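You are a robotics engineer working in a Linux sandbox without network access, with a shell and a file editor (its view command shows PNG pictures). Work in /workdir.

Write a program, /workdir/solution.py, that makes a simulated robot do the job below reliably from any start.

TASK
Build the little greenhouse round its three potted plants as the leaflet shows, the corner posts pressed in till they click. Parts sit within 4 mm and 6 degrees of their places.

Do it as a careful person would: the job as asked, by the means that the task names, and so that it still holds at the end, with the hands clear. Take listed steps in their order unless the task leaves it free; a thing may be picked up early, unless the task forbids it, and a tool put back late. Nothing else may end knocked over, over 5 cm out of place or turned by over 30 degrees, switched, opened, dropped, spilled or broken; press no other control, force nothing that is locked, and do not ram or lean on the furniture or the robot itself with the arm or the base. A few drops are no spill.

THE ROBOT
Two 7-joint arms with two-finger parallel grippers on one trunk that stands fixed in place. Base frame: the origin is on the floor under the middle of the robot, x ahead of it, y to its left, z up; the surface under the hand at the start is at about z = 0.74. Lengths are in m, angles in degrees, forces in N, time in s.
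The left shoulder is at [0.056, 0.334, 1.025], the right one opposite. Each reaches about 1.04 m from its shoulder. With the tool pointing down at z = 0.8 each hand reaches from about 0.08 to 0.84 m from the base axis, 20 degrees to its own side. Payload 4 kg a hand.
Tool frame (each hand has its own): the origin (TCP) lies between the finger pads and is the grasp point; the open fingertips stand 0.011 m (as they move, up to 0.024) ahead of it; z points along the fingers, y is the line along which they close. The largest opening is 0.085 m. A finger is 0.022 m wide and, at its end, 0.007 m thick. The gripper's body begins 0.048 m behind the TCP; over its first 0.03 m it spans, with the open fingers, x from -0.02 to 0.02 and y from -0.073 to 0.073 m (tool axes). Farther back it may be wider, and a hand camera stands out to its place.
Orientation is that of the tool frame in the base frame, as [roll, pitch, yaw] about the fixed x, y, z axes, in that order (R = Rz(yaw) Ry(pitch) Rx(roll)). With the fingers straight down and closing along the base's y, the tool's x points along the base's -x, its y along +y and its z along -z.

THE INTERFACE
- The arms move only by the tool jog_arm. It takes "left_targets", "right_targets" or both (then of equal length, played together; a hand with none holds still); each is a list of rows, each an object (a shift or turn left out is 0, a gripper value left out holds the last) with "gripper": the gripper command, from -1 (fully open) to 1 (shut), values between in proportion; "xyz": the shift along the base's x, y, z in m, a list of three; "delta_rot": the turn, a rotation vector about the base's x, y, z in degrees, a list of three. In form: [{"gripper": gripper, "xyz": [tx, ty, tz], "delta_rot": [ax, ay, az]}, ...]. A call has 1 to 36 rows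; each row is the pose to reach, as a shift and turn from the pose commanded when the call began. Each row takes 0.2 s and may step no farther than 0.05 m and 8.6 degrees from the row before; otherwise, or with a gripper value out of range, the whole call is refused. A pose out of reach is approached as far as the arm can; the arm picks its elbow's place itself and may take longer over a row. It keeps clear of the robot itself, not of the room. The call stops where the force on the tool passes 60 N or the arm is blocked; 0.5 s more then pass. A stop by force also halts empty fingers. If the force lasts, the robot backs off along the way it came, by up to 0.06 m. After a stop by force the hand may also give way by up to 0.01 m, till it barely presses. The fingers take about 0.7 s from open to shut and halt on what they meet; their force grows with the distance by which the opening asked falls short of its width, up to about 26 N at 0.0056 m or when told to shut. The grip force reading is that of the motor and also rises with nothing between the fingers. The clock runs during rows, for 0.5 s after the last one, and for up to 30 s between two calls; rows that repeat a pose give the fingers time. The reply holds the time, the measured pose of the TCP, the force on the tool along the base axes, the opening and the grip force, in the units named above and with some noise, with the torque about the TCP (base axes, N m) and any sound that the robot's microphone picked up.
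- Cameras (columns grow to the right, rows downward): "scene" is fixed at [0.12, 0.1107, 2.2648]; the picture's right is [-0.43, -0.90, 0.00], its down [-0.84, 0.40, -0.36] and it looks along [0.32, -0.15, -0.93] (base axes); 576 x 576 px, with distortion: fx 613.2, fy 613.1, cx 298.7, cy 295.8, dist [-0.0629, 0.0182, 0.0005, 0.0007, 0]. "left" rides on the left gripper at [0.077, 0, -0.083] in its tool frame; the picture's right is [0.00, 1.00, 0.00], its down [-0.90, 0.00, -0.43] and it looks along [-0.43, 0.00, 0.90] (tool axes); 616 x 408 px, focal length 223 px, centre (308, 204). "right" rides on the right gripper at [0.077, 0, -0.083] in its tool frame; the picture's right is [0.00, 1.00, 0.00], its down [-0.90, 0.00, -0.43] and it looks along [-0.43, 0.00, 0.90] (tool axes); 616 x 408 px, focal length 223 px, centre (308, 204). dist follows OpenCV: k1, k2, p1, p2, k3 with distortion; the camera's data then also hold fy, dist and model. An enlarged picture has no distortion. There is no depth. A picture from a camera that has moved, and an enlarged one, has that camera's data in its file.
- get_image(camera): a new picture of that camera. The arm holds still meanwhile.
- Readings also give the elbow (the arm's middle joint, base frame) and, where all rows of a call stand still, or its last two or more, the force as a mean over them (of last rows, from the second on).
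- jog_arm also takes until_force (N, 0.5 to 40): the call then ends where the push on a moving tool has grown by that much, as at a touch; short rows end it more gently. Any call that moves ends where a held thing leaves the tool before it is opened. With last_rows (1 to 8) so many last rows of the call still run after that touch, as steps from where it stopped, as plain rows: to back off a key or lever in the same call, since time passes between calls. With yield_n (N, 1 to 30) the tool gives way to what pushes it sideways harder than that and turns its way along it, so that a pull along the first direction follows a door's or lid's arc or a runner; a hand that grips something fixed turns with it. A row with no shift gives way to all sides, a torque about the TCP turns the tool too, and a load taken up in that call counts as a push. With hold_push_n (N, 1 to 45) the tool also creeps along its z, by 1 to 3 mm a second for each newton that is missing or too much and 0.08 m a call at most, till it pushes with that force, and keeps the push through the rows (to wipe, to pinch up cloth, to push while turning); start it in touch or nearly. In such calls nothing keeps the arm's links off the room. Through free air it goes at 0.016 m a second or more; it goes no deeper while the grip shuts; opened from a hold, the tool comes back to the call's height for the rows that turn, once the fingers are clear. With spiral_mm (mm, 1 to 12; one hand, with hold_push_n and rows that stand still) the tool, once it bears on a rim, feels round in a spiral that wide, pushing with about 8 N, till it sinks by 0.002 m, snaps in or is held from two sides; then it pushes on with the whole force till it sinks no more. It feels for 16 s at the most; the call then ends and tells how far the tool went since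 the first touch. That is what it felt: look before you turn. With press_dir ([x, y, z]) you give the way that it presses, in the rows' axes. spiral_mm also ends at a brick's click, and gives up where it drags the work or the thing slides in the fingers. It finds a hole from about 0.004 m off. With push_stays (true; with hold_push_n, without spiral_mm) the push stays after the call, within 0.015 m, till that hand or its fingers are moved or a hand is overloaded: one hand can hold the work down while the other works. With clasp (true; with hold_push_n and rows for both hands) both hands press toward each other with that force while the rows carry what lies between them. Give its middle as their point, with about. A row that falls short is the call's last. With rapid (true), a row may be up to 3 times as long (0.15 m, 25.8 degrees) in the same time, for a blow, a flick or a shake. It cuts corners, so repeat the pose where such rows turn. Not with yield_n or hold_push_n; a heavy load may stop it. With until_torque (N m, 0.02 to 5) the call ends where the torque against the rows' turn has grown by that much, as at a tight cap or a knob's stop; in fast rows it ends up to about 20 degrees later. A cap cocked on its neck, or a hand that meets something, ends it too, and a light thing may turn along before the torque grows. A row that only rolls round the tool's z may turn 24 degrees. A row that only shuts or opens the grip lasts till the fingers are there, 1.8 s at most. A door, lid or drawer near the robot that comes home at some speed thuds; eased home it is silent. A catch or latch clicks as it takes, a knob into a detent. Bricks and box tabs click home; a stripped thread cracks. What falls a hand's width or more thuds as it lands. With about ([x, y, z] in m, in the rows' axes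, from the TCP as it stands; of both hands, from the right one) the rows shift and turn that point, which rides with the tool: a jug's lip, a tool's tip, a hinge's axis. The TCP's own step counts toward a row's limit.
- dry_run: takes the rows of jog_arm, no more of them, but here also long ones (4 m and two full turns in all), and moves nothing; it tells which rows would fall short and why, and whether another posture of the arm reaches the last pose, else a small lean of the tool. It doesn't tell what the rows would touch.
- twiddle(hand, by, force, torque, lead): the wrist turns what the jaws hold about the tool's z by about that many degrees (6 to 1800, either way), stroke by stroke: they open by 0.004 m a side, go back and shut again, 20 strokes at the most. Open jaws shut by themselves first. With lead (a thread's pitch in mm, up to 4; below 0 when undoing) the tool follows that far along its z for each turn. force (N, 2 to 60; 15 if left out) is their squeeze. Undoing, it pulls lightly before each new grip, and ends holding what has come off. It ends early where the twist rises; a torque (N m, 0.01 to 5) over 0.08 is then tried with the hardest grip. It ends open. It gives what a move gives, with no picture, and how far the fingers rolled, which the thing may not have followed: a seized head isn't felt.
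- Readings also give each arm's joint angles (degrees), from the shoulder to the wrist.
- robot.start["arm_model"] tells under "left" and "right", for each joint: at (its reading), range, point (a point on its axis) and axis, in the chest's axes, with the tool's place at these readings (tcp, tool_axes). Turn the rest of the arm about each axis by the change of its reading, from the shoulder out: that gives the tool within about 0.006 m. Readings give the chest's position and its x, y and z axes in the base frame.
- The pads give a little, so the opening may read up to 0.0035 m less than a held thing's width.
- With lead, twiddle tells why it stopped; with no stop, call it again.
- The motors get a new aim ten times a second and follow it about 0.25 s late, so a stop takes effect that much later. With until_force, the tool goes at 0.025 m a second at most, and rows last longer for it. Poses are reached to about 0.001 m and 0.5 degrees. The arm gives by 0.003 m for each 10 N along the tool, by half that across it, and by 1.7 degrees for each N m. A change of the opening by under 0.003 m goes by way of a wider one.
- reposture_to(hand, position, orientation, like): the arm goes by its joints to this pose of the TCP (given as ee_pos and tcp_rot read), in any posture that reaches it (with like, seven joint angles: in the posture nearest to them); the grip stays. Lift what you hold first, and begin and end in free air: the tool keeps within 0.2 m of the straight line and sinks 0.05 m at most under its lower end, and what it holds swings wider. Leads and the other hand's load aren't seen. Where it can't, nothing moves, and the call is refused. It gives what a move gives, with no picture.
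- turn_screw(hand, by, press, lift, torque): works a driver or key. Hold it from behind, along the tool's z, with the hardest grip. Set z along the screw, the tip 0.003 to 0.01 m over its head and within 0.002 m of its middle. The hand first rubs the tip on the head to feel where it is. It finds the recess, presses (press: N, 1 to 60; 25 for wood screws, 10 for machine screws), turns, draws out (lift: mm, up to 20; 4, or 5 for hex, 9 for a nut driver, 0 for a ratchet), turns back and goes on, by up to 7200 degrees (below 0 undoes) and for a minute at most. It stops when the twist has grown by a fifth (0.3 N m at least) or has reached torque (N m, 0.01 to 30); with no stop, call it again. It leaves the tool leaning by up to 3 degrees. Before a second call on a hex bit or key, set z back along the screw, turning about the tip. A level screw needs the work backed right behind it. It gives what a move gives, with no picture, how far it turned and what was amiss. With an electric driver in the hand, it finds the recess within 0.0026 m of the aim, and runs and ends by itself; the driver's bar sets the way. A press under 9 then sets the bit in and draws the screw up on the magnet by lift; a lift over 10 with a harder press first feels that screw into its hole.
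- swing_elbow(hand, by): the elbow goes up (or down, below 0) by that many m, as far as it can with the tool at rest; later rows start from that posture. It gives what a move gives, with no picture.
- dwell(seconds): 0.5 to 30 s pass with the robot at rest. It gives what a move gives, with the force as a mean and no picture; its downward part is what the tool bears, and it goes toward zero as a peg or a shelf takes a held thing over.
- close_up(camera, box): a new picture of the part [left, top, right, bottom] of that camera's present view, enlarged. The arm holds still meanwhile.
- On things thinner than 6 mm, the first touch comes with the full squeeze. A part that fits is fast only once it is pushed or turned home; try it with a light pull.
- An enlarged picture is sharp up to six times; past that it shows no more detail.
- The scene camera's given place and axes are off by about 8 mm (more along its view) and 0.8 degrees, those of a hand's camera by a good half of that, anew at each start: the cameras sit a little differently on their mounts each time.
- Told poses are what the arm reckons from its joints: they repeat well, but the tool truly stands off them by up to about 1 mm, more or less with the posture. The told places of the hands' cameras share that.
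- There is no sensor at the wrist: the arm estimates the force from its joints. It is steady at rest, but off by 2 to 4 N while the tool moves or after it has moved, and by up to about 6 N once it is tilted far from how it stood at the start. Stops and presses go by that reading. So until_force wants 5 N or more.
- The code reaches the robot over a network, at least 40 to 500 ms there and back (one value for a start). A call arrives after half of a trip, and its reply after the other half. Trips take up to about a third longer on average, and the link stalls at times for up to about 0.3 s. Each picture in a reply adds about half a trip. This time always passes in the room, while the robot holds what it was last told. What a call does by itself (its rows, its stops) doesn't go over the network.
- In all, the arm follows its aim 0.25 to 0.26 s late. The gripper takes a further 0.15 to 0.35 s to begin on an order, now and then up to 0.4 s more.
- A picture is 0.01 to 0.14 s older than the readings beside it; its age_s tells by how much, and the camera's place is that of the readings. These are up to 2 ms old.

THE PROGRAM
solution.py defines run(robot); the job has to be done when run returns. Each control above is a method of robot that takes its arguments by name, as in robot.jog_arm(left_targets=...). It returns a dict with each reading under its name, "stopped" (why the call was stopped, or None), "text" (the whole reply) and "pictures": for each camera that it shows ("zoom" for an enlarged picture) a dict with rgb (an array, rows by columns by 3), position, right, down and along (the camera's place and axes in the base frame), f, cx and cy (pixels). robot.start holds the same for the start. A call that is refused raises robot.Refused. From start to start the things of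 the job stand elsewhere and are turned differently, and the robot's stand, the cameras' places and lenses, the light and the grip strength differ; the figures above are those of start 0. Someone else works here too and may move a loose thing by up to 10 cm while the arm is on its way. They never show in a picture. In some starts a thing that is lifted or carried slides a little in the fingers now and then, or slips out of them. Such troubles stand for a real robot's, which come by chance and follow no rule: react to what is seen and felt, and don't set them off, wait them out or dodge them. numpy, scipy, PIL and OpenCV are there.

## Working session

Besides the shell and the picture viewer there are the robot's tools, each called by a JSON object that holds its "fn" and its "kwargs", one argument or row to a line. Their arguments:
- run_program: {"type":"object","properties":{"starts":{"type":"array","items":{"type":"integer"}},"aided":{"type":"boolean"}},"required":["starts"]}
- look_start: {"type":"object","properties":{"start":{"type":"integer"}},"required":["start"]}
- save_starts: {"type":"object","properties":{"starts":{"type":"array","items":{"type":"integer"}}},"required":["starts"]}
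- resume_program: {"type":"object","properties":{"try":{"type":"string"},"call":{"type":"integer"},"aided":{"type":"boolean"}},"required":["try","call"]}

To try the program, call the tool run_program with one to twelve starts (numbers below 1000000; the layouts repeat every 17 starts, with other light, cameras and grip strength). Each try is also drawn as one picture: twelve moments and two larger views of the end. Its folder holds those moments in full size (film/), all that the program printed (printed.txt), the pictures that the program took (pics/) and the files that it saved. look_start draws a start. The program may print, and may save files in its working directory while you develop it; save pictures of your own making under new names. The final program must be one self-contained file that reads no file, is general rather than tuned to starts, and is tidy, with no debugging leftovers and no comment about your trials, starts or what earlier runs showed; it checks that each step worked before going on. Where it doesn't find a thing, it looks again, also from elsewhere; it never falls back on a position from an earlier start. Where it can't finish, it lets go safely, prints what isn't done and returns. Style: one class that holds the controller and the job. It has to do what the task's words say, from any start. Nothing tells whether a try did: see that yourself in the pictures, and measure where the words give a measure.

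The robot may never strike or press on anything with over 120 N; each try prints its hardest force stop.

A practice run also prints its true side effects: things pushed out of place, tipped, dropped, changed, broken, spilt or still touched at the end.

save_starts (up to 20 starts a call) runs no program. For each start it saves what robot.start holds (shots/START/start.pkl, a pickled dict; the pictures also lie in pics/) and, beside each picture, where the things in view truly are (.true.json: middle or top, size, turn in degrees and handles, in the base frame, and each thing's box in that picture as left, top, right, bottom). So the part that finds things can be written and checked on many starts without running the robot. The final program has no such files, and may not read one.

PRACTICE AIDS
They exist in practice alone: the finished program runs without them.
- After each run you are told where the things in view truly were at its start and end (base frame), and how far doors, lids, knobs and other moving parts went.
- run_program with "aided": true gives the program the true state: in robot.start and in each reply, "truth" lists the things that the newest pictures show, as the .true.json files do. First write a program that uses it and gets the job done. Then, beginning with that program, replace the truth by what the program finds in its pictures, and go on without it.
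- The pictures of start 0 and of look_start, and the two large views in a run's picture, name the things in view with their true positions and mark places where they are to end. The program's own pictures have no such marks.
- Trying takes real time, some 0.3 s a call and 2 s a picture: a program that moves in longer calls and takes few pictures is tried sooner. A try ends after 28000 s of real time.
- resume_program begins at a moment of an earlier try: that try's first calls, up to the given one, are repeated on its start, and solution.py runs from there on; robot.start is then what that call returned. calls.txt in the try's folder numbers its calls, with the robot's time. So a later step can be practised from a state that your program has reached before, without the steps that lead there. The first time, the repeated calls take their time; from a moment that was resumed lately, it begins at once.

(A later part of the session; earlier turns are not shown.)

{"fn": "run_program", "kwargs": {
  "starts": [562,564,566,568,569,570,571,572,573,574,576,577]
}}

```text
start 562: the program ran to its end; ended at 955 s after 525 calls; force stops 0; side effects: none; picture: runs/044_start562/film.png
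truly, at the start (base frame, m): potted ruby houseleek middle [0.475, -0.277, 0.782], turned -129.0 degrees; potted white ghost plant middle [0.46, -0.128, 0.762], turned -142.0 degrees; potted golden sedum middle [0.53, -0.454, 0.774], turned -144.0 degrees; long wall pane middle [0.629, 0.28, 0.795], turned -90.0 degrees; long wall pane middle [0.679, 0.28, 0.795], turned -90.0 degrees; short wall pane middle [0.579, 0.35, 0.795], turned -90.0 degrees; short wall pane middle [0.579, 0.21, 0.795], turned -90.0 degrees; roof frame middle [0.694, -0.282, 0.771], turned 94.0 degrees; roof pane middle [0.515, 0.28, 0.766], turned -90.0 degrees; roof pane middle [0.448, -0.466, 0.756], turned 87.0 degrees; ridge cap middle [0.452, 0.28, 0.765], turned -90.0 degrees; corner post middle [0.733, 0.37, 0.809], turned -90.0 degrees; corner post middle [0.733, 0.31, 0.809], turned -90.0 degrees; corner post middle [0.733, 0.25, 0.809], turned -90.0 degrees; corner post middle [0.733, 0.19, 0.809], turned -90.0 degrees; greenhouse roof board middle [0.595, -0.305, 0.748], turned -90.0 degrees
truly, at the end (base frame, m): potted ruby houseleek middle [0.626, 0.045, 0.795], turned 171.0 degrees; potted white ghost plant middle [0.626, -0.015, 0.796], turned 56.0 degrees; potted golden sedum middle [0.625, -0.075, 0.796], turned 126.0 degrees; long wall pane middle [0.571, -0.016, 0.808], turned 90.0 degrees; long wall pane middle [0.68, -0.016, 0.808], turned -90.0 degrees; short wall pane middle [0.626, 0.085, 0.808], turned -180.0 degrees; short wall pane middle [0.625, -0.115, 0.808], turned 180.0 degrees; roof frame middle [0.626, -0.014, 0.879], turned -90.0 degrees; roof pane middle [0.588, -0.015, 0.887], turned -90.0 degrees; roof pane middle [0.664, -0.014, 0.887],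 turned -90.0 degrees; ridge cap middle [0.625, -0.014, 0.904], turned -90.0 degrees; corner post middle [0.57, -0.115, 0.806], turned -90.0 degrees; corner post middle [0.68, 0.085, 0.806], turned -90.0 degrees; corner post middle [0.57, 0.085, 0.806], turned -90.0 degrees; corner post middle [0.68, -0.115, 0.806], turned -90.0 degrees; greenhouse roof board middle [0.595, -0.305, 0.748], turned -90.0 degrees
potted white ghost plant: it slipped out of the fingers
The greenhouse is built.

start 564: the program ran to its end; ended at 765 s after 457 calls; force stops 0; side effects: none; picture: runs/044_start564/film.png
truly, at the start (base frame, m): potted ruby houseleek middle [0.525, -0.358, 0.773], turned -78.0 degrees; potted white ghost plant middle [0.48, 0.029, 0.774], turned -93.0 degrees; potted golden sedum middle [0.443, -0.183, 0.783], turned 104.0 degrees; long wall pane middle [0.629, 0.38, 0.795], turned -90.0 degrees; long wall pane middle [0.679, 0.38, 0.795], turned -90.0 degrees; short wall pane middle [0.579, 0.45, 0.795], turned -90.0 degrees; short wall pane middle [0.579, 0.31, 0.795], turned -90.0 degrees; roof frame middle [0.734, -0.276, 0.771], turned 169.0 degrees; roof pane middle [0.515, 0.38, 0.766], turned -90.0 degrees; roof pane middle [0.56, -0.205, 0.766], turned -90.0 degrees; ridge cap middle [0.451, 0.312, 0.765], turned -98.0 degrees; corner post middle [0.733, 0.47, 0.809], turned -90.0 degrees; corner post middle [0.733, 0.41, 0.809], turned -90.0 degrees; corner post middle [0.733, 0.35, 0.809], turned -90.0 degrees; corner post middle [0.733, 0.29, 0.809], turned -90.0 degrees; greenhouse pane board middle [0.595, 0.38, 0.755], turned -90.0 degrees
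truly, at the end (base frame, m): potted ruby houseleek middle [0.624, 0.145, 0.795], turned -18.0 degrees; potted white ghost plant middle [0.625, 0.085, 0.796], turned -33.0 degrees; potted golden sedum middle [0.624, 0.025, 0.796], turned -167.0 degrees; long wall pane middle [0.57, 0.086, 0.808], turned 90.0 degrees; long wall pane middle [0.681, 0.085, 0.808], turned 90.0 degrees; short wall pane middle [0.625, 0.185, 0.808], turned -180.0 degrees; short wall pane middle [0.626, -0.015, 0.808], turned 180.0 degrees; roof frame middle [0.626, 0.085, 0.879], turned -90.0 degrees; roof pane middle [0.664, 0.086, 0.887], turned -90.0 degrees; roof pane middle [0.588, 0.085, 0.887], turned -90.0 degrees; ridge cap middle [0.626, 0.085, 0.904], turned 90.0 degrees; corner post middle [0.57, -0.015, 0.806], turned -90.0 degrees; corner post middle [0.57, 0.185, 0.806], turned -90.0 degrees; corner post middle [0.68, -0.015, 0.806], turned -90.0 degrees; corner post middle [0.68, 0.185, 0.806], turned -90.0 degrees; greenhouse roof board middle [0.595, -0.205, 0.748], turned -90.0 degrees
The greenhouse is built.

start 566: the program ran to its end; ended at 804 s after 507 calls; force stops 0; side effects: none; picture: runs/044_start566/film.png
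truly, at the start (base frame, m): potted ruby houseleek middle [0.395, -0.315, 0.782], turned 17.0 degrees; potted white ghost plant middle [0.707, 0.084, 0.774], turned -55.0 degrees; potted golden sedum middle [0.416, 0.095, 0.774], turned -33.0 degrees; long wall pane middle [0.579, 0.38, 0.795], turned -90.0 degrees; long wall pane middle [0.629, 0.38, 0.795], turned -90.0 degrees; short wall pane middle [0.529, 0.45, 0.795], turned -90.0 degrees; short wall pane middle [0.529, 0.31, 0.795], turned -90.0 degrees; roof frame middle [0.635, -0.205, 0.771], turned -90.0 degrees; roof pane middle [0.465, 0.38, 0.766], turned -90.0 degrees; roof pane middle [0.514, -0.348, 0.759], turned 97.0 degrees; ridge cap middle [0.402, 0.38, 0.765], turned -90.0 degrees; corner post middle [0.683, 0.47, 0.809], turned -90.0 degrees; corner post middle [0.683, 0.41, 0.809], turned -90.0 degrees; corner post middle [0.683, 0.35, 0.809], turned -90.0 degrees; corner post middle [0.683, 0.29, 0.809], turned -90.0 degrees; greenhouse roof board middle [0.545, -0.205, 0.748], turned -90.0 degrees
truly, at the end (base frame, m): potted ruby houseleek middle [0.576, 0.145, 0.795], turned -76.0 degrees; potted white ghost plant middle [0.575, 0.085, 0.796], turned 69.0 degrees; potted golden sedum middle [0.575, 0.025, 0.796], turned 26.0 degrees; long wall pane middle [0.52, 0.084, 0.808], turned -90.0 degrees; long wall pane middle [0.63, 0.084, 0.808], turned -90.0 degrees; short wall pane middle [0.576, -0.016, 0.808], turned 0.0 degrees; short wall pane middle [0.576, 0.184, 0.808], turned -180.0 degrees; roof frame middle [0.576, 0.085, 0.879], turned -90.0 degrees; roof pane middle [0.538, 0.085, 0.887], turned -90.0 degrees; roof pane middle [0.614, 0.085, 0.887], turned -90.0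 degrees; ridge cap middle [0.575, 0.084, 0.904], turned -90.0 degrees; corner post middle [0.52, 0.185, 0.806], turned -90.0 degrees; corner post middle [0.63, 0.185, 0.806], turned -90.0 degrees; corner post middle [0.63, -0.015, 0.806], turned -90.0 degrees; corner post middle [0.52, -0.015, 0.806], turned -90.0 degrees; greenhouse roof board middle [0.545, -0.205, 0.748], turned -90.0 degrees
second roof pane: it slipped out of the fingers
The greenhouse is built.

start 568: the program ran to its end; ended at 859 s after 507 calls; force stops 0; side effects: none; picture: runs/044_start568/film.png
truly, at the start (base frame, m): potted ruby houseleek middle [0.434, -0.336, 0.782], turned -23.0 degrees; potted white ghost plant middle [0.694, -0.202, 0.783], turned 91.0 degrees; potted golden sedum middle [0.462, -0.086, 0.774], turned 149.0 degrees; long wall pane middle [0.629, 0.28, 0.795], turned -90.0 degrees; long wall pane middle [0.679, 0.28, 0.795], turned -90.0 degrees; short wall pane middle [0.579, 0.35, 0.795], turned -90.0 degrees; short wall pane middle [0.579, 0.21, 0.795], turned -90.0 degrees; roof frame middle [0.744, -0.375, 0.771], turned 176.0 degrees; roof pane middle [0.515, 0.28, 0.766], turned -90.0 degrees; roof pane middle [0.567, -0.254, 0.765], turned 94.0 degrees; ridge cap middle [0.452, 0.28, 0.765], turned -90.0 degrees; corner post middle [0.733, 0.37, 0.809], turned -90.0 degrees; corner post middle [0.733, 0.31, 0.809], turned -90.0 degrees; corner post middle [0.733, 0.25, 0.809], turned -90.0 degrees; corner post middle [0.733, 0.19, 0.809], turned -90.0 degrees; greenhouse pane board middle [0.595, 0.28, 0.755], turned -90.0 degrees
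truly, at the end (base frame, m): potted ruby houseleek middle [0.625, 0.045, 0.795], turned -118.0 degrees; potted white ghost plant middle [0.625, -0.015, 0.796], turned 151.0 degrees; potted golden sedum middle [0.625, -0.075, 0.796], turned 89.0 degrees; long wall pane middle [0.57, -0.015, 0.808], turned 90.0 degrees; long wall pane middle [0.68, -0.015, 0.808], turned 90.0 degrees; short wall pane middle [0.625, -0.115, 0.808], turned 180.0 degrees; short wall pane middle [0.626, 0.085, 0.808], turned -180.0 degrees; roof frame middle [0.625, -0.015, 0.879], turned -90.0 degrees; roof pane middle [0.587, -0.015, 0.887], turned -90.0 degrees; roof pane middle [0.663, -0.015, 0.887], turned 90.0 degrees; ridge cap middle [0.625, -0.015, 0.904], turned -90.0 degrees; corner post middle [0.57, -0.115, 0.806], turned -90.0 degrees; corner post middle [0.68, 0.085, 0.806], turned -90.0 degrees; corner post middle [0.68, -0.115, 0.806], turned -90.0 degrees; corner post middle [0.57, 0.085, 0.806], turned -90.0 degrees; greenhouse roof board middle [0.595, -0.305, 0.748], turned -90.0 degrees
roof frame: it did not come up cleanly in the fingers
The greenhouse is built.

start 569: the program ran to its end; ended at 792 s after 465 calls; force stops 0; side effects: none; picture: runs/044_start569/film.png
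truly, at the start (base frame, m): potted ruby houseleek middle [0.502, -0.345, 0.782], turned -66.0 degrees; potted white ghost plant middle [0.506, -0.027, 0.774], turned 95.0 degrees; potted golden sedum middle [0.526, -0.233, 0.783], turned -5.0 degrees; long wall pane middle [0.679, 0.28, 0.795], turned -90.0 degrees; long wall pane middle [0.729, 0.28, 0.795], turned -90.0 degrees; short wall pane middle [0.629, 0.35, 0.795], turned -90.0 degrees; short wall pane middle [0.629, 0.21, 0.795], turned -90.0 degrees; roof frame middle [0.735, -0.305, 0.771], turned -90.0 degrees; roof pane middle [0.545, 0.23, 0.765], turned 88.0 degrees; roof pane middle [0.61, -0.305, 0.766], turned -90.0 degrees; ridge cap middle [0.468, 0.259, 0.754], turned -95.0 degrees; corner post middle [0.783, 0.37, 0.809], turned -90.0 degrees; corner post middle [0.783, 0.31, 0.809], turned -90.0 degrees; corner post middle [0.783, 0.25, 0.809], turned -90.0 degrees; corner post middle [0.783, 0.19, 0.809], turned -90.0 degrees; greenhouse roof board middle [0.645, -0.305, 0.748], turned -90.0 degrees
truly, at the end (base frame, m): potted ruby houseleek middle [0.675, 0.045, 0.795], turned -5.0 degrees; potted white ghost plant middle [0.675, -0.015, 0.796], turned 155.0 degrees; potted golden sedum middle [0.676, -0.075, 0.796], turned 86.0 degrees; long wall pane middle [0.73, -0.016, 0.808], turned -90.0 degrees; long wall pane middle [0.62, -0.016, 0.808], turned -90.0 degrees; short wall pane middle [0.674, -0.116, 0.808], turned -180.0 degrees; short wall pane middle [0.676, 0.085, 0.808], turned 0.0 degrees; roof frame middle [0.675, -0.015, 0.879], turned -90.0 degrees; roof pane middle [0.713, -0.017, 0.887], turned 90.0 degrees; roof pane middle [0.637, -0.015, 0.887], turned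 -90.0 degrees; ridge cap middle [0.675, -0.015, 0.904], turned -90.0 degrees; corner post middle [0.73, 0.085, 0.806], turned -90.0 degrees; corner post middle [0.62, -0.115, 0.806], turned -90.0 degrees; corner post middle [0.62, 0.085, 0.806], turned -90.0 degrees; corner post middle [0.73, -0.115, 0.806], turned -90.0 degrees; greenhouse roof board middle [0.645, -0.305, 0.748], turned -90.0 degrees
The greenhouse is built.

start 570: the program ran to its end; ended at 729 s after 462 calls; force stops 0; side effects: none; picture: runs/044_start570/film.png
truly, at the start (base frame, m): potted ruby houseleek middle [0.478, -0.119, 0.773], turned -173.0 degrees; potted white ghost plant middle [0.471, -0.391, 0.783], turned 117.0 degrees; potted golden sedum middle [0.436, -0.301, 0.783], turned -2.0 degrees; long wall pane middle [0.627, 0.282, 0.795], turned -91.0 degrees; long wall pane middle [0.677, 0.281, 0.795], turned -91.0 degrees; short wall pane middle [0.579, 0.353, 0.795], turned -91.0 degrees; short wall pane middle [0.576, 0.213, 0.795], turned -91.0 degrees; roof frame middle [0.704, -0.314, 0.771], turned 94.0 degrees; roof pane middle [0.461, 0.044, 0.749], turned -72.0 degrees; roof pane middle [0.56, -0.305, 0.766], turned -90.0 degrees; ridge cap middle [0.516, 0.387, 0.759], turned 93.0 degrees; corner post middle [0.733, 0.37, 0.809], turned -91.0 degrees; corner post middle [0.732, 0.31, 0.809], turned -91.0 degrees; corner post middle [0.731, 0.25, 0.809], turned -91.0 degrees; corner post middle [0.729, 0.19, 0.809], turned -91.0 degrees; greenhouse pane board middle [0.593, 0.282, 0.755], turned -91.0 degrees
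truly, at the end (base frame, m): potted ruby houseleek middle [0.625, 0.044, 0.795], turned -172.0 degrees; potted white ghost plant middle [0.626, -0.015, 0.796], turned -3.0 degrees; potted golden sedum middle [0.625, -0.075, 0.796], turned -2.0 degrees; long wall pane middle [0.68, -0.016, 0.808], turned 90.0 degrees; long wall pane middle [0.57, -0.015, 0.808], turned 90.0 degrees; short wall pane middle [0.626, -0.115, 0.808], turned 180.0 degrees; short wall pane middle [0.626, 0.084, 0.808], turned 180.0 degrees; roof frame middle [0.625, -0.015, 0.879], turned -90.0 degrees; roof pane middle [0.587, -0.015, 0.887], turned -90.0 degrees; roof pane middle [0.663, -0.014, 0.887], turned -90.0 degrees; ridge cap middle [0.625, -0.015, 0.904], turned -90.0 degrees; corner post middle [0.57, -0.115, 0.806], turned -90.0 degrees; corner post middle [0.68, 0.085, 0.806], turned -89.0 degrees; corner post middle [0.57, 0.085, 0.806], turned -90.0 degrees; corner post middle [0.68, -0.115, 0.806], turned -90.0 degrees; greenhouse roof board middle [0.595, -0.305, 0.748], turned -90.0 degrees
The greenhouse is built.

start 571: the program ran to its end; ended at 965 s after 501 calls; force stops 0; side effects: none; picture: runs/044_start571/film.png
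truly, at the start (base frame, m): potted ruby houseleek middle [0.485, -0.389, 0.762], turned 167.0 degrees; potted white ghost plant middle [0.759, -0.013, 0.774], turned -166.0 degrees; potted golden sedum middle [0.659, -0.141, 0.783], turned -75.0 degrees; long wall pane middle [0.629, 0.38, 0.795], turned -90.0 degrees; long wall pane middle [0.679, 0.38, 0.795], turned -90.0 degrees; short wall pane middle [0.579, 0.45, 0.795], turned -90.0 degrees; short wall pane middle [0.579, 0.31, 0.795], turned -90.0 degrees; roof frame middle [0.752, -0.281, 0.771], turned -162.0 degrees; roof pane middle [0.515, 0.38, 0.766], turned -90.0 degrees; roof pane middle [0.499, -0.19, 0.758], turned -88.0 degrees; ridge cap middle [0.422, 0.253, 0.751], turned -77.0 degrees; corner post middle [0.733, 0.47, 0.809], turned -90.0 degrees; corner post middle [0.733, 0.41, 0.809], turned -90.0 degrees; corner post middle [0.733, 0.35, 0.809], turned -90.0 degrees; corner post middle [0.733, 0.29, 0.809], turned -90.0 degrees; greenhouse pane board middle [0.595, 0.38, 0.755], turned -90.0 degrees
truly, at the end (base frame, m): potted ruby houseleek middle [0.625, 0.145, 0.795], turned -147.0 degrees; potted white ghost plant middle [0.625, 0.084, 0.796], turned -106.0 degrees; potted golden sedum middle [0.625, 0.025, 0.796], turned -15.0 degrees; long wall pane middle [0.68, 0.085, 0.808], turned 90.0 degrees; long wall pane middle [0.57, 0.086, 0.808], turned 90.0 degrees; short wall pane middle [0.625, 0.185, 0.808], turned -180.0 degrees; short wall pane middle [0.626, -0.015, 0.808], turned -180.0 degrees; roof frame middle [0.625, 0.086, 0.879], turned -90.0 degrees; roof pane middle [0.587, 0.086, 0.887], turned -90.0 degrees; roof pane middle [0.663, 0.087, 0.887], turned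 -90.0 degrees; ridge cap middle [0.625, 0.086, 0.904], turned 90.0 degrees; corner post middle [0.57, -0.015, 0.806], turned -90.0 degrees; corner post middle [0.57, 0.185, 0.806], turned -90.0 degrees; corner post middle [0.68, 0.185, 0.806], turned -90.0 degrees; corner post middle [0.68, -0.015, 0.806], turned -90.0 degrees; greenhouse roof board middle [0.622, -0.204, 0.748], turned -89.0 degrees
The greenhouse is built.

start 572: the program ran to its end; ended at 793 s after 474 calls; force stops 0; side effects: none; picture: runs/044_start572/film.png
truly, at the start (base frame, m): potted ruby houseleek middle [0.431, -0.379, 0.762], turned -4.0 degrees; potted white ghost plant middle [0.429, 0.024, 0.774], turned -146.0 degrees; potted golden sedum middle [0.385, -0.234, 0.783], turned 43.0 degrees; long wall pane middle [0.579, 0.38, 0.795], turned -90.0 degrees; long wall pane middle [0.629, 0.38, 0.795], turned -90.0 degrees; short wall pane middle [0.529, 0.45, 0.795], turned -90.0 degrees; short wall pane middle [0.529, 0.31, 0.795], turned -90.0 degrees; roof frame middle [0.626, -0.263, 0.771], turned 97.0 degrees; roof pane middle [0.465, 0.38, 0.766], turned -90.0 degrees; roof pane middle [0.51, -0.205, 0.766], turned -90.0 degrees; ridge cap middle [0.402, 0.38, 0.765], turned -90.0 degrees; corner post middle [0.683, 0.47, 0.809], turned -90.0 degrees; corner post middle [0.683, 0.41, 0.809], turned -90.0 degrees; corner post middle [0.683, 0.35, 0.809], turned -90.0 degrees; corner post middle [0.683, 0.29, 0.809], turned -90.0 degrees; greenhouse pane board middle [0.545, 0.38, 0.755], turned -90.0 degrees
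truly, at the end (base frame, m): potted ruby houseleek middle [0.575, 0.145, 0.795], turned 102.0 degrees; potted white ghost plant middle [0.575, 0.085, 0.796], turned 154.0 degrees; potted golden sedum middle [0.575, 0.025, 0.796], turned 43.0 degrees; long wall pane middle [0.521, 0.085, 0.808], turned 90.0 degrees; long wall pane middle [0.63, 0.084, 0.808], turned 90.0 degrees; short wall pane middle [0.576, 0.184, 0.808], turned 180.0 degrees; short wall pane middle [0.576, -0.015, 0.808], turned 0.0 degrees; roof frame middle [0.575, 0.085, 0.879], turned -90.0 degrees; roof pane middle [0.613, 0.083, 0.887], turned -90.0 degrees; roof pane middle [0.537, 0.085, 0.887], turned -90.0 degrees; ridge cap middle [0.575, 0.084, 0.904], turned 90.0 degrees; corner post middle [0.63, 0.185, 0.806], turned -90.0 degrees; corner post middle [0.52, -0.015, 0.806], turned -90.0 degrees; corner post middle [0.52, 0.185, 0.806], turned -90.0 degrees; corner post middle [0.63, -0.015, 0.806], turned -90.0 degrees; greenhouse roof board middle [0.545, -0.205, 0.748], turned -90.0 degrees
The greenhouse is built.

start 573: the program ran to its end; ended at 839 s after 466 calls; force stops 0; side effects: none; picture: runs/044_start573/film.png
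truly, at the start (base frame, m): potted ruby houseleek middle [0.46, -0.173, 0.773], turned 148.0 degrees; potted white ghost plant middle [0.52, -0.302, 0.783], turned 54.0 degrees; potted golden sedum middle [0.576, -0.489, 0.762], turned 173.0 degrees; long wall pane middle [0.679, 0.28, 0.795], turned -90.0 degrees; long wall pane middle [0.729, 0.28, 0.795], turned -90.0 degrees; short wall pane middle [0.629, 0.35, 0.795], turned -90.0 degrees; short wall pane middle [0.629, 0.21, 0.795], turned -90.0 degrees; roof frame middle [0.747, -0.362, 0.771], turned 98.0 degrees; roof pane middle [0.565, 0.28, 0.766], turned -90.0 degrees; roof pane middle [0.61, -0.305, 0.766], turned -90.0 degrees; ridge cap middle [0.464, 0.348, 0.754], turned -88.0 degrees; corner post middle [0.783, 0.37, 0.809], turned -90.0 degrees; corner post middle [0.783, 0.31, 0.809], turned -90.0 degrees; corner post middle [0.783, 0.25, 0.809], turned -90.0 degrees; corner post middle [0.783, 0.19, 0.809], turned -90.0 degrees; greenhouse pane board middle [0.645, 0.28, 0.755], turned -90.0 degrees
truly, at the end (base frame, m): potted ruby houseleek middle [0.675, 0.045, 0.795], turned 148.0 degrees; potted white ghost plant middle [0.675, -0.015, 0.796], turned 174.0 degrees; potted golden sedum middle [0.676, -0.075, 0.796], turned -19.0 degrees; long wall pane middle [0.73, -0.015, 0.808], turned 90.0 degrees; long wall pane middle [0.62, -0.016, 0.808], turned -90.0 degrees; short wall pane middle [0.675, 0.084, 0.808], turned -180.0 degrees; short wall pane middle [0.675, -0.116, 0.808], turned 0.0 degrees; roof frame middle [0.675, -0.015, 0.879], turned -90.0 degrees; roof pane middle [0.713, -0.015, 0.887], turned -90.0 degrees; roof pane middle [0.637, -0.014, 0.887], turned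 -90.0 degrees; ridge cap middle [0.675, -0.014, 0.904], turned -90.0 degrees; corner post middle [0.62, 0.085, 0.806], turned -90.0 degrees; corner post middle [0.73, 0.085, 0.806], turned -90.0 degrees; corner post middle [0.73, -0.115, 0.806], turned -90.0 degrees; corner post middle [0.62, -0.115, 0.806], turned -90.0 degrees; greenhouse roof board middle [0.645, -0.305, 0.748], turned -90.0 degrees
The greenhouse is built.

start 574: the program ran to its end; ended at 825 s after 495 calls; force stops 0; side effects: none; picture: runs/044_start574/film.png
truly, at the start (base frame, m): potted ruby houseleek middle [0.395, -0.374, 0.782], turned 140.0 degrees; potted white ghost plant middle [0.425, -0.068, 0.774], turned -116.0 degrees; potted golden sedum middle [0.492, -0.408, 0.774], turned -2.0 degrees; long wall pane middle [0.579, 0.33, 0.795], turned -90.0 degrees; long wall pane middle [0.629, 0.33, 0.795], turned -90.0 degrees; short wall pane middle [0.529, 0.4, 0.795], turned -90.0 degrees; short wall pane middle [0.529, 0.26, 0.795], turned -90.0 degrees; roof frame middle [0.635, -0.255, 0.771], turned -90.0 degrees; roof pane middle [0.465, 0.33, 0.766], turned -90.0 degrees; roof pane middle [0.441, -0.236, 0.758], turned 175.0 degrees; ridge cap middle [0.403, 0.106, 0.754], turned -62.0 degrees; corner post middle [0.683, 0.42, 0.809], turned -90.0 degrees; corner post middle [0.683, 0.36, 0.809], turned -90.0 degrees; corner post middle [0.683, 0.3, 0.809], turned -90.0 degrees; corner post middle [0.683, 0.24, 0.809], turned -90.0 degrees; greenhouse pane board middle [0.545, 0.33, 0.755], turned -90.0 degrees
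truly, at the end (base frame, m): potted ruby houseleek middle [0.575, 0.095, 0.795], turned -130.0 degrees; potted white ghost plant middle [0.575, 0.035, 0.796], turned -56.0 degrees; potted golden sedum middle [0.575, -0.025, 0.796], turned 117.0 degrees; long wall pane middle [0.52, 0.035, 0.808], turned -90.0 degrees; long wall pane middle [0.63, 0.035, 0.808], turned 90.0 degrees; short wall pane middle [0.576, 0.134, 0.808], turned 180.0 degrees; short wall pane middle [0.575, -0.065, 0.808], turned -180.0 degrees; roof frame middle [0.575, 0.035, 0.879], turned 90.0 degrees; roof pane middle [0.537, 0.035, 0.887], turned -90.0 degrees; roof pane middle [0.613, 0.037, 0.887], turned -90.0 degrees; ridge cap middle [0.575, 0.035, 0.904], turned 90.0 degrees; corner post middle [0.52, -0.065, 0.806], turned -90.0 degrees; corner post middle [0.52, 0.135, 0.806], turned -90.0 degrees; corner post middle [0.63, 0.135, 0.806], turned -90.0 degrees; corner post middle [0.63, -0.065, 0.806], turned -90.0 degrees; greenhouse roof board middle [0.545, -0.255, 0.748], turned -90.0 degrees
right wall pane: it was not found
The greenhouse is built.

start 576: the program ran to its end; ended at 915 s after 456 calls; force stops 0; side effects: none; picture: runs/044_start576/film.png
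truly, at the start (base frame, m): potted ruby houseleek middle [0.524, -0.389, 0.773], turned 114.0 degrees; potted white ghost plant middle [0.464, 0.127, 0.774], turned 85.0 degrees; potted golden sedum middle [0.541, -0.289, 0.783], turned -114.0 degrees; long wall pane middle [0.679, 0.38, 0.795], turned -90.0 degrees; long wall pane middle [0.729, 0.38, 0.795], turned -90.0 degrees; short wall pane middle [0.629, 0.45, 0.795], turned -90.0 degrees; short wall pane middle [0.629, 0.31, 0.795], turned -90.0 degrees; roof frame middle [0.735, -0.205, 0.771], turned -90.0 degrees; roof pane middle [0.565, 0.38, 0.766], turned -90.0 degrees; roof pane middle [0.619, -0.278, 0.766], turned 93.0 degrees; ridge cap middle [0.502, 0.38, 0.765], turned -90.0 degrees; corner post middle [0.783, 0.47, 0.809], turned -90.0 degrees; corner post middle [0.783, 0.41, 0.809], turned -90.0 degrees; corner post middle [0.783, 0.35, 0.809], turned -90.0 degrees; corner post middle [0.783, 0.29, 0.809], turned -90.0 degrees; greenhouse roof board middle [0.645, -0.205, 0.748], turned -90.0 degrees
truly, at the end (base frame, m): potted ruby houseleek middle [0.675, 0.145, 0.795], turned -156.0 degrees; potted white ghost plant middle [0.676, 0.084, 0.796], turned 116.0 degrees; potted golden sedum middle [0.675, 0.025, 0.796], turned -24.0 degrees; long wall pane middle [0.731, 0.085, 0.808], turned -90.0 degrees; long wall pane middle [0.62, 0.085, 0.808], turned -90.0 degrees; short wall pane middle [0.675, 0.185, 0.808], turned 0.0 degrees; short wall pane middle [0.676, -0.015, 0.808], turned 0.0 degrees; roof frame middle [0.675, 0.085, 0.879], turned -90.0 degrees; roof pane middle [0.713, 0.086, 0.887], turned -90.0 degrees; roof pane middle [0.637, 0.085, 0.887], turned 90.0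 degrees; ridge cap middle [0.675, 0.085, 0.904], turned 90.0 degrees; corner post middle [0.73, -0.015, 0.806], turned -90.0 degrees; corner post middle [0.62, 0.185, 0.806], turned -90.0 degrees; corner post middle [0.73, 0.185, 0.806], turned -90.0 degrees; corner post middle [0.62, -0.015, 0.806], turned -90.0 degrees; greenhouse roof board middle [0.645, -0.205, 0.748], turned -90.0 degrees
The greenhouse is built.

start 577: the program ran to its end; ended at 703 s after 450 calls; force stops 0; side effects: none; picture: runs/044_start577/film.png
truly, at the start (base frame, m): potted ruby houseleek middle [0.539, -0.323, 0.782], turned -170.0 degrees; potted white ghost plant middle [0.509, 0.076, 0.774], turned 127.0 degrees; potted golden sedum middle [0.493, 0.0, 0.774], turned -98.0 degrees; long wall pane middle [0.679, 0.38, 0.795], turned -90.0 degrees; long wall pane middle [0.729, 0.38, 0.795], turned -90.0 degrees; short wall pane middle [0.629, 0.45, 0.795], turned -90.0 degrees; short wall pane middle [0.629, 0.31, 0.795], turned -90.0 degrees; roof frame middle [0.773, -0.233, 0.771], turned -94.0 degrees; roof pane middle [0.565, 0.38, 0.766], turned -90.0 degrees; roof pane middle [0.61, -0.205, 0.766], turned -90.0 degrees; ridge cap middle [0.502, 0.38, 0.765], turned -90.0 degrees; corner post middle [0.783, 0.47, 0.809], turned -90.0 degrees; corner post middle [0.783, 0.41, 0.809], turned -90.0 degrees; corner post middle [0.783, 0.35, 0.809], turned -90.0 degrees; corner post middle [0.783, 0.29, 0.809], turned -90.0 degrees; greenhouse roof board middle [0.645, -0.205, 0.748], turned -90.0 degrees
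truly, at the end (base frame, m): potted ruby houseleek middle [0.675, 0.145, 0.795], turned -79.0 degrees; potted white ghost plant middle [0.675, 0.085, 0.796], turned 37.0 degrees; potted golden sedum middle [0.675, 0.025, 0.796], turned -158.0 degrees; long wall pane middle [0.729, 0.085, 0.808], turned -90.0 degrees; long wall pane middle [0.62, 0.084, 0.808], turned 90.0 degrees; short wall pane middle [0.675, -0.015, 0.808], turned -180.0 degrees; short wall pane middle [0.676, 0.185, 0.808], turned 0.0 degrees; roof frame middle [0.675, 0.085, 0.879], turned -90.0 degrees; roof pane middle [0.713, 0.087, 0.887], turned -90.0 degrees; roof pane middle [0.637, 0.085, 0.887], turned -90.0 degrees; ridge cap middle [0.675, 0.085, 0.904], turned 90.0 degrees; corner post middle [0.62, 0.185, 0.806], turned -90.0 degrees; corner post middle [0.62, -0.015, 0.806], turned -90.0 degrees; corner post middle [0.73, -0.015, 0.806], turned -90.0 degrees; corner post middle [0.73, 0.185, 0.806], turned -90.0 degrees; greenhouse roof board middle [0.645, -0.205, 0.748], turned -90.0 degrees
The greenhouse is built.
```

```bash
cd /workdir && md5sum solution.py bak/solution044.py && wc -l solution.py && python3 -c "import ast;ast.parse(open('solution.py').read());print('ok')" && grep -nE "truth|open\(|pickle|imwrite|\.save\(|start [0-9]|TODO|debug" solution.py | head -20; ls runs | tail -14; ls runs/044_start562
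```

```text
b0bfb65133369c2aa70ce27759993d13  solution.py
b0bfb65133369c2aa70ce27759993d13  bak/solution044.py
1703 solution.py
ok
043_start558
043_start559
044_start562
044_start564
044_start566
044_start568
044_start569
044_start570
044_start571
044_start572
044_start573
044_start574
044_start576
044_start577
calls.txt
film
film.png
pics
printed.txt
solution.py
```

View /workdir/runs/044_start562/film.png

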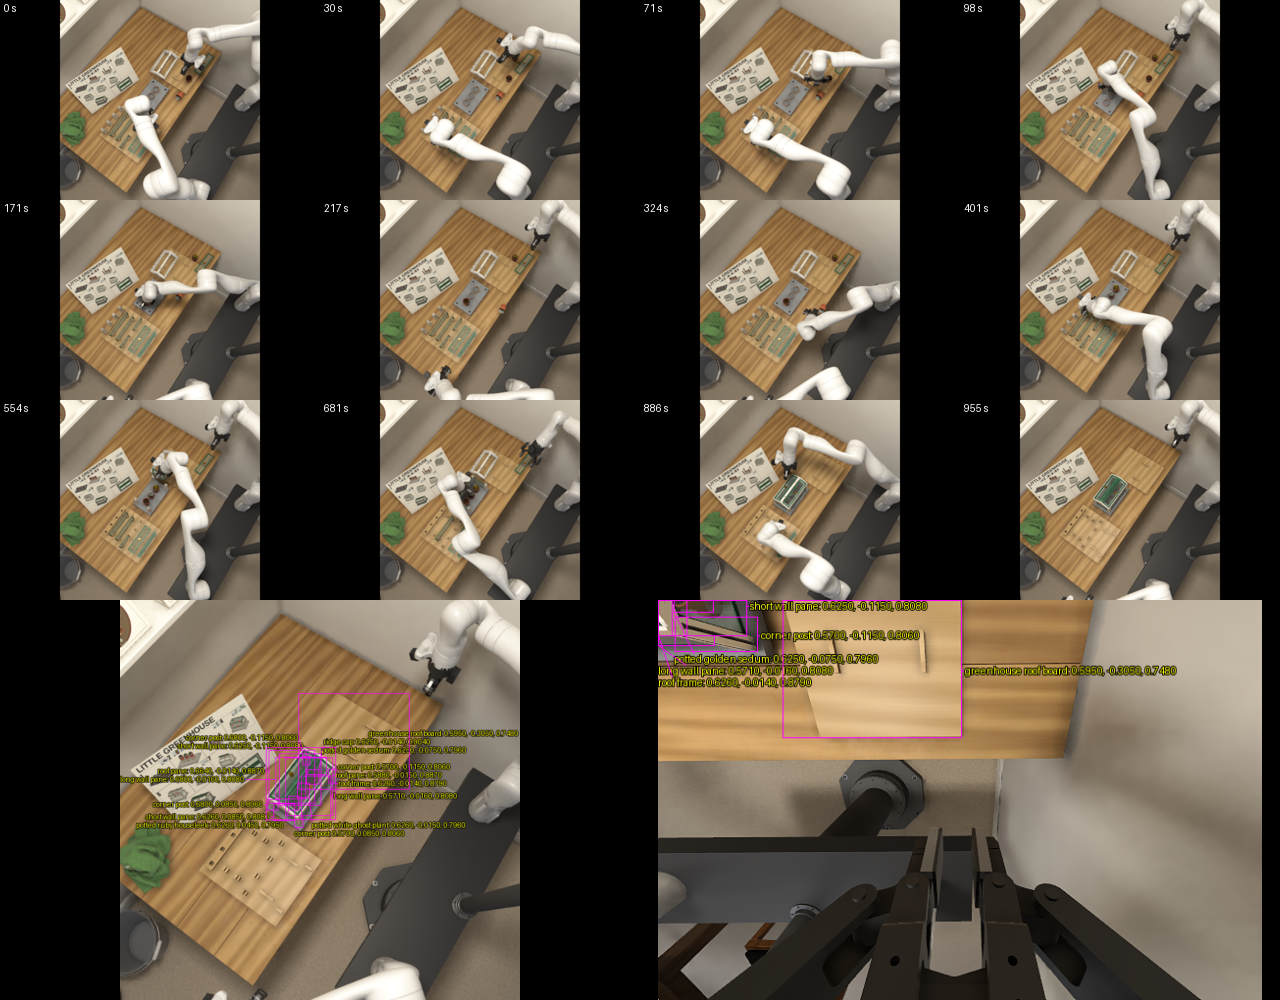

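```bash
cd /workdir && for d in runs/044_start*; do echo "== $d ($(cmp -s $d/solution.py solution.py && echo same || echo DIFFERENT))"; cat $d/printed.txt | tail -12; done
```

```text
== runs/044_start562 (same)
potted white ghost plant: it slipped out of the fingers
The greenhouse is built.
== runs/044_start564 (same)
The greenhouse is built.
== runs/044_start566 (same)
second roof pane: it slipped out of the fingers
The greenhouse is built.
== runs/044_start568 (same)
roof frame: it did not come up cleanly in the fingers
The greenhouse is built.
== runs/044_start569 (same)
The greenhouse is built.
== runs/044_start570 (same)
The greenhouse is built.
== runs/044_start571 (same)
The greenhouse is built.
== runs/044_start572 (same)
The greenhouse is built.
== runs/044_start573 (same)
The greenhouse is built.
== runs/044_start574 (same)
right wall pane: it was not found
The greenhouse is built.
== runs/044_start576 (same)
The greenhouse is built.
== runs/044_start577 (same)
The greenhouse is built.
```

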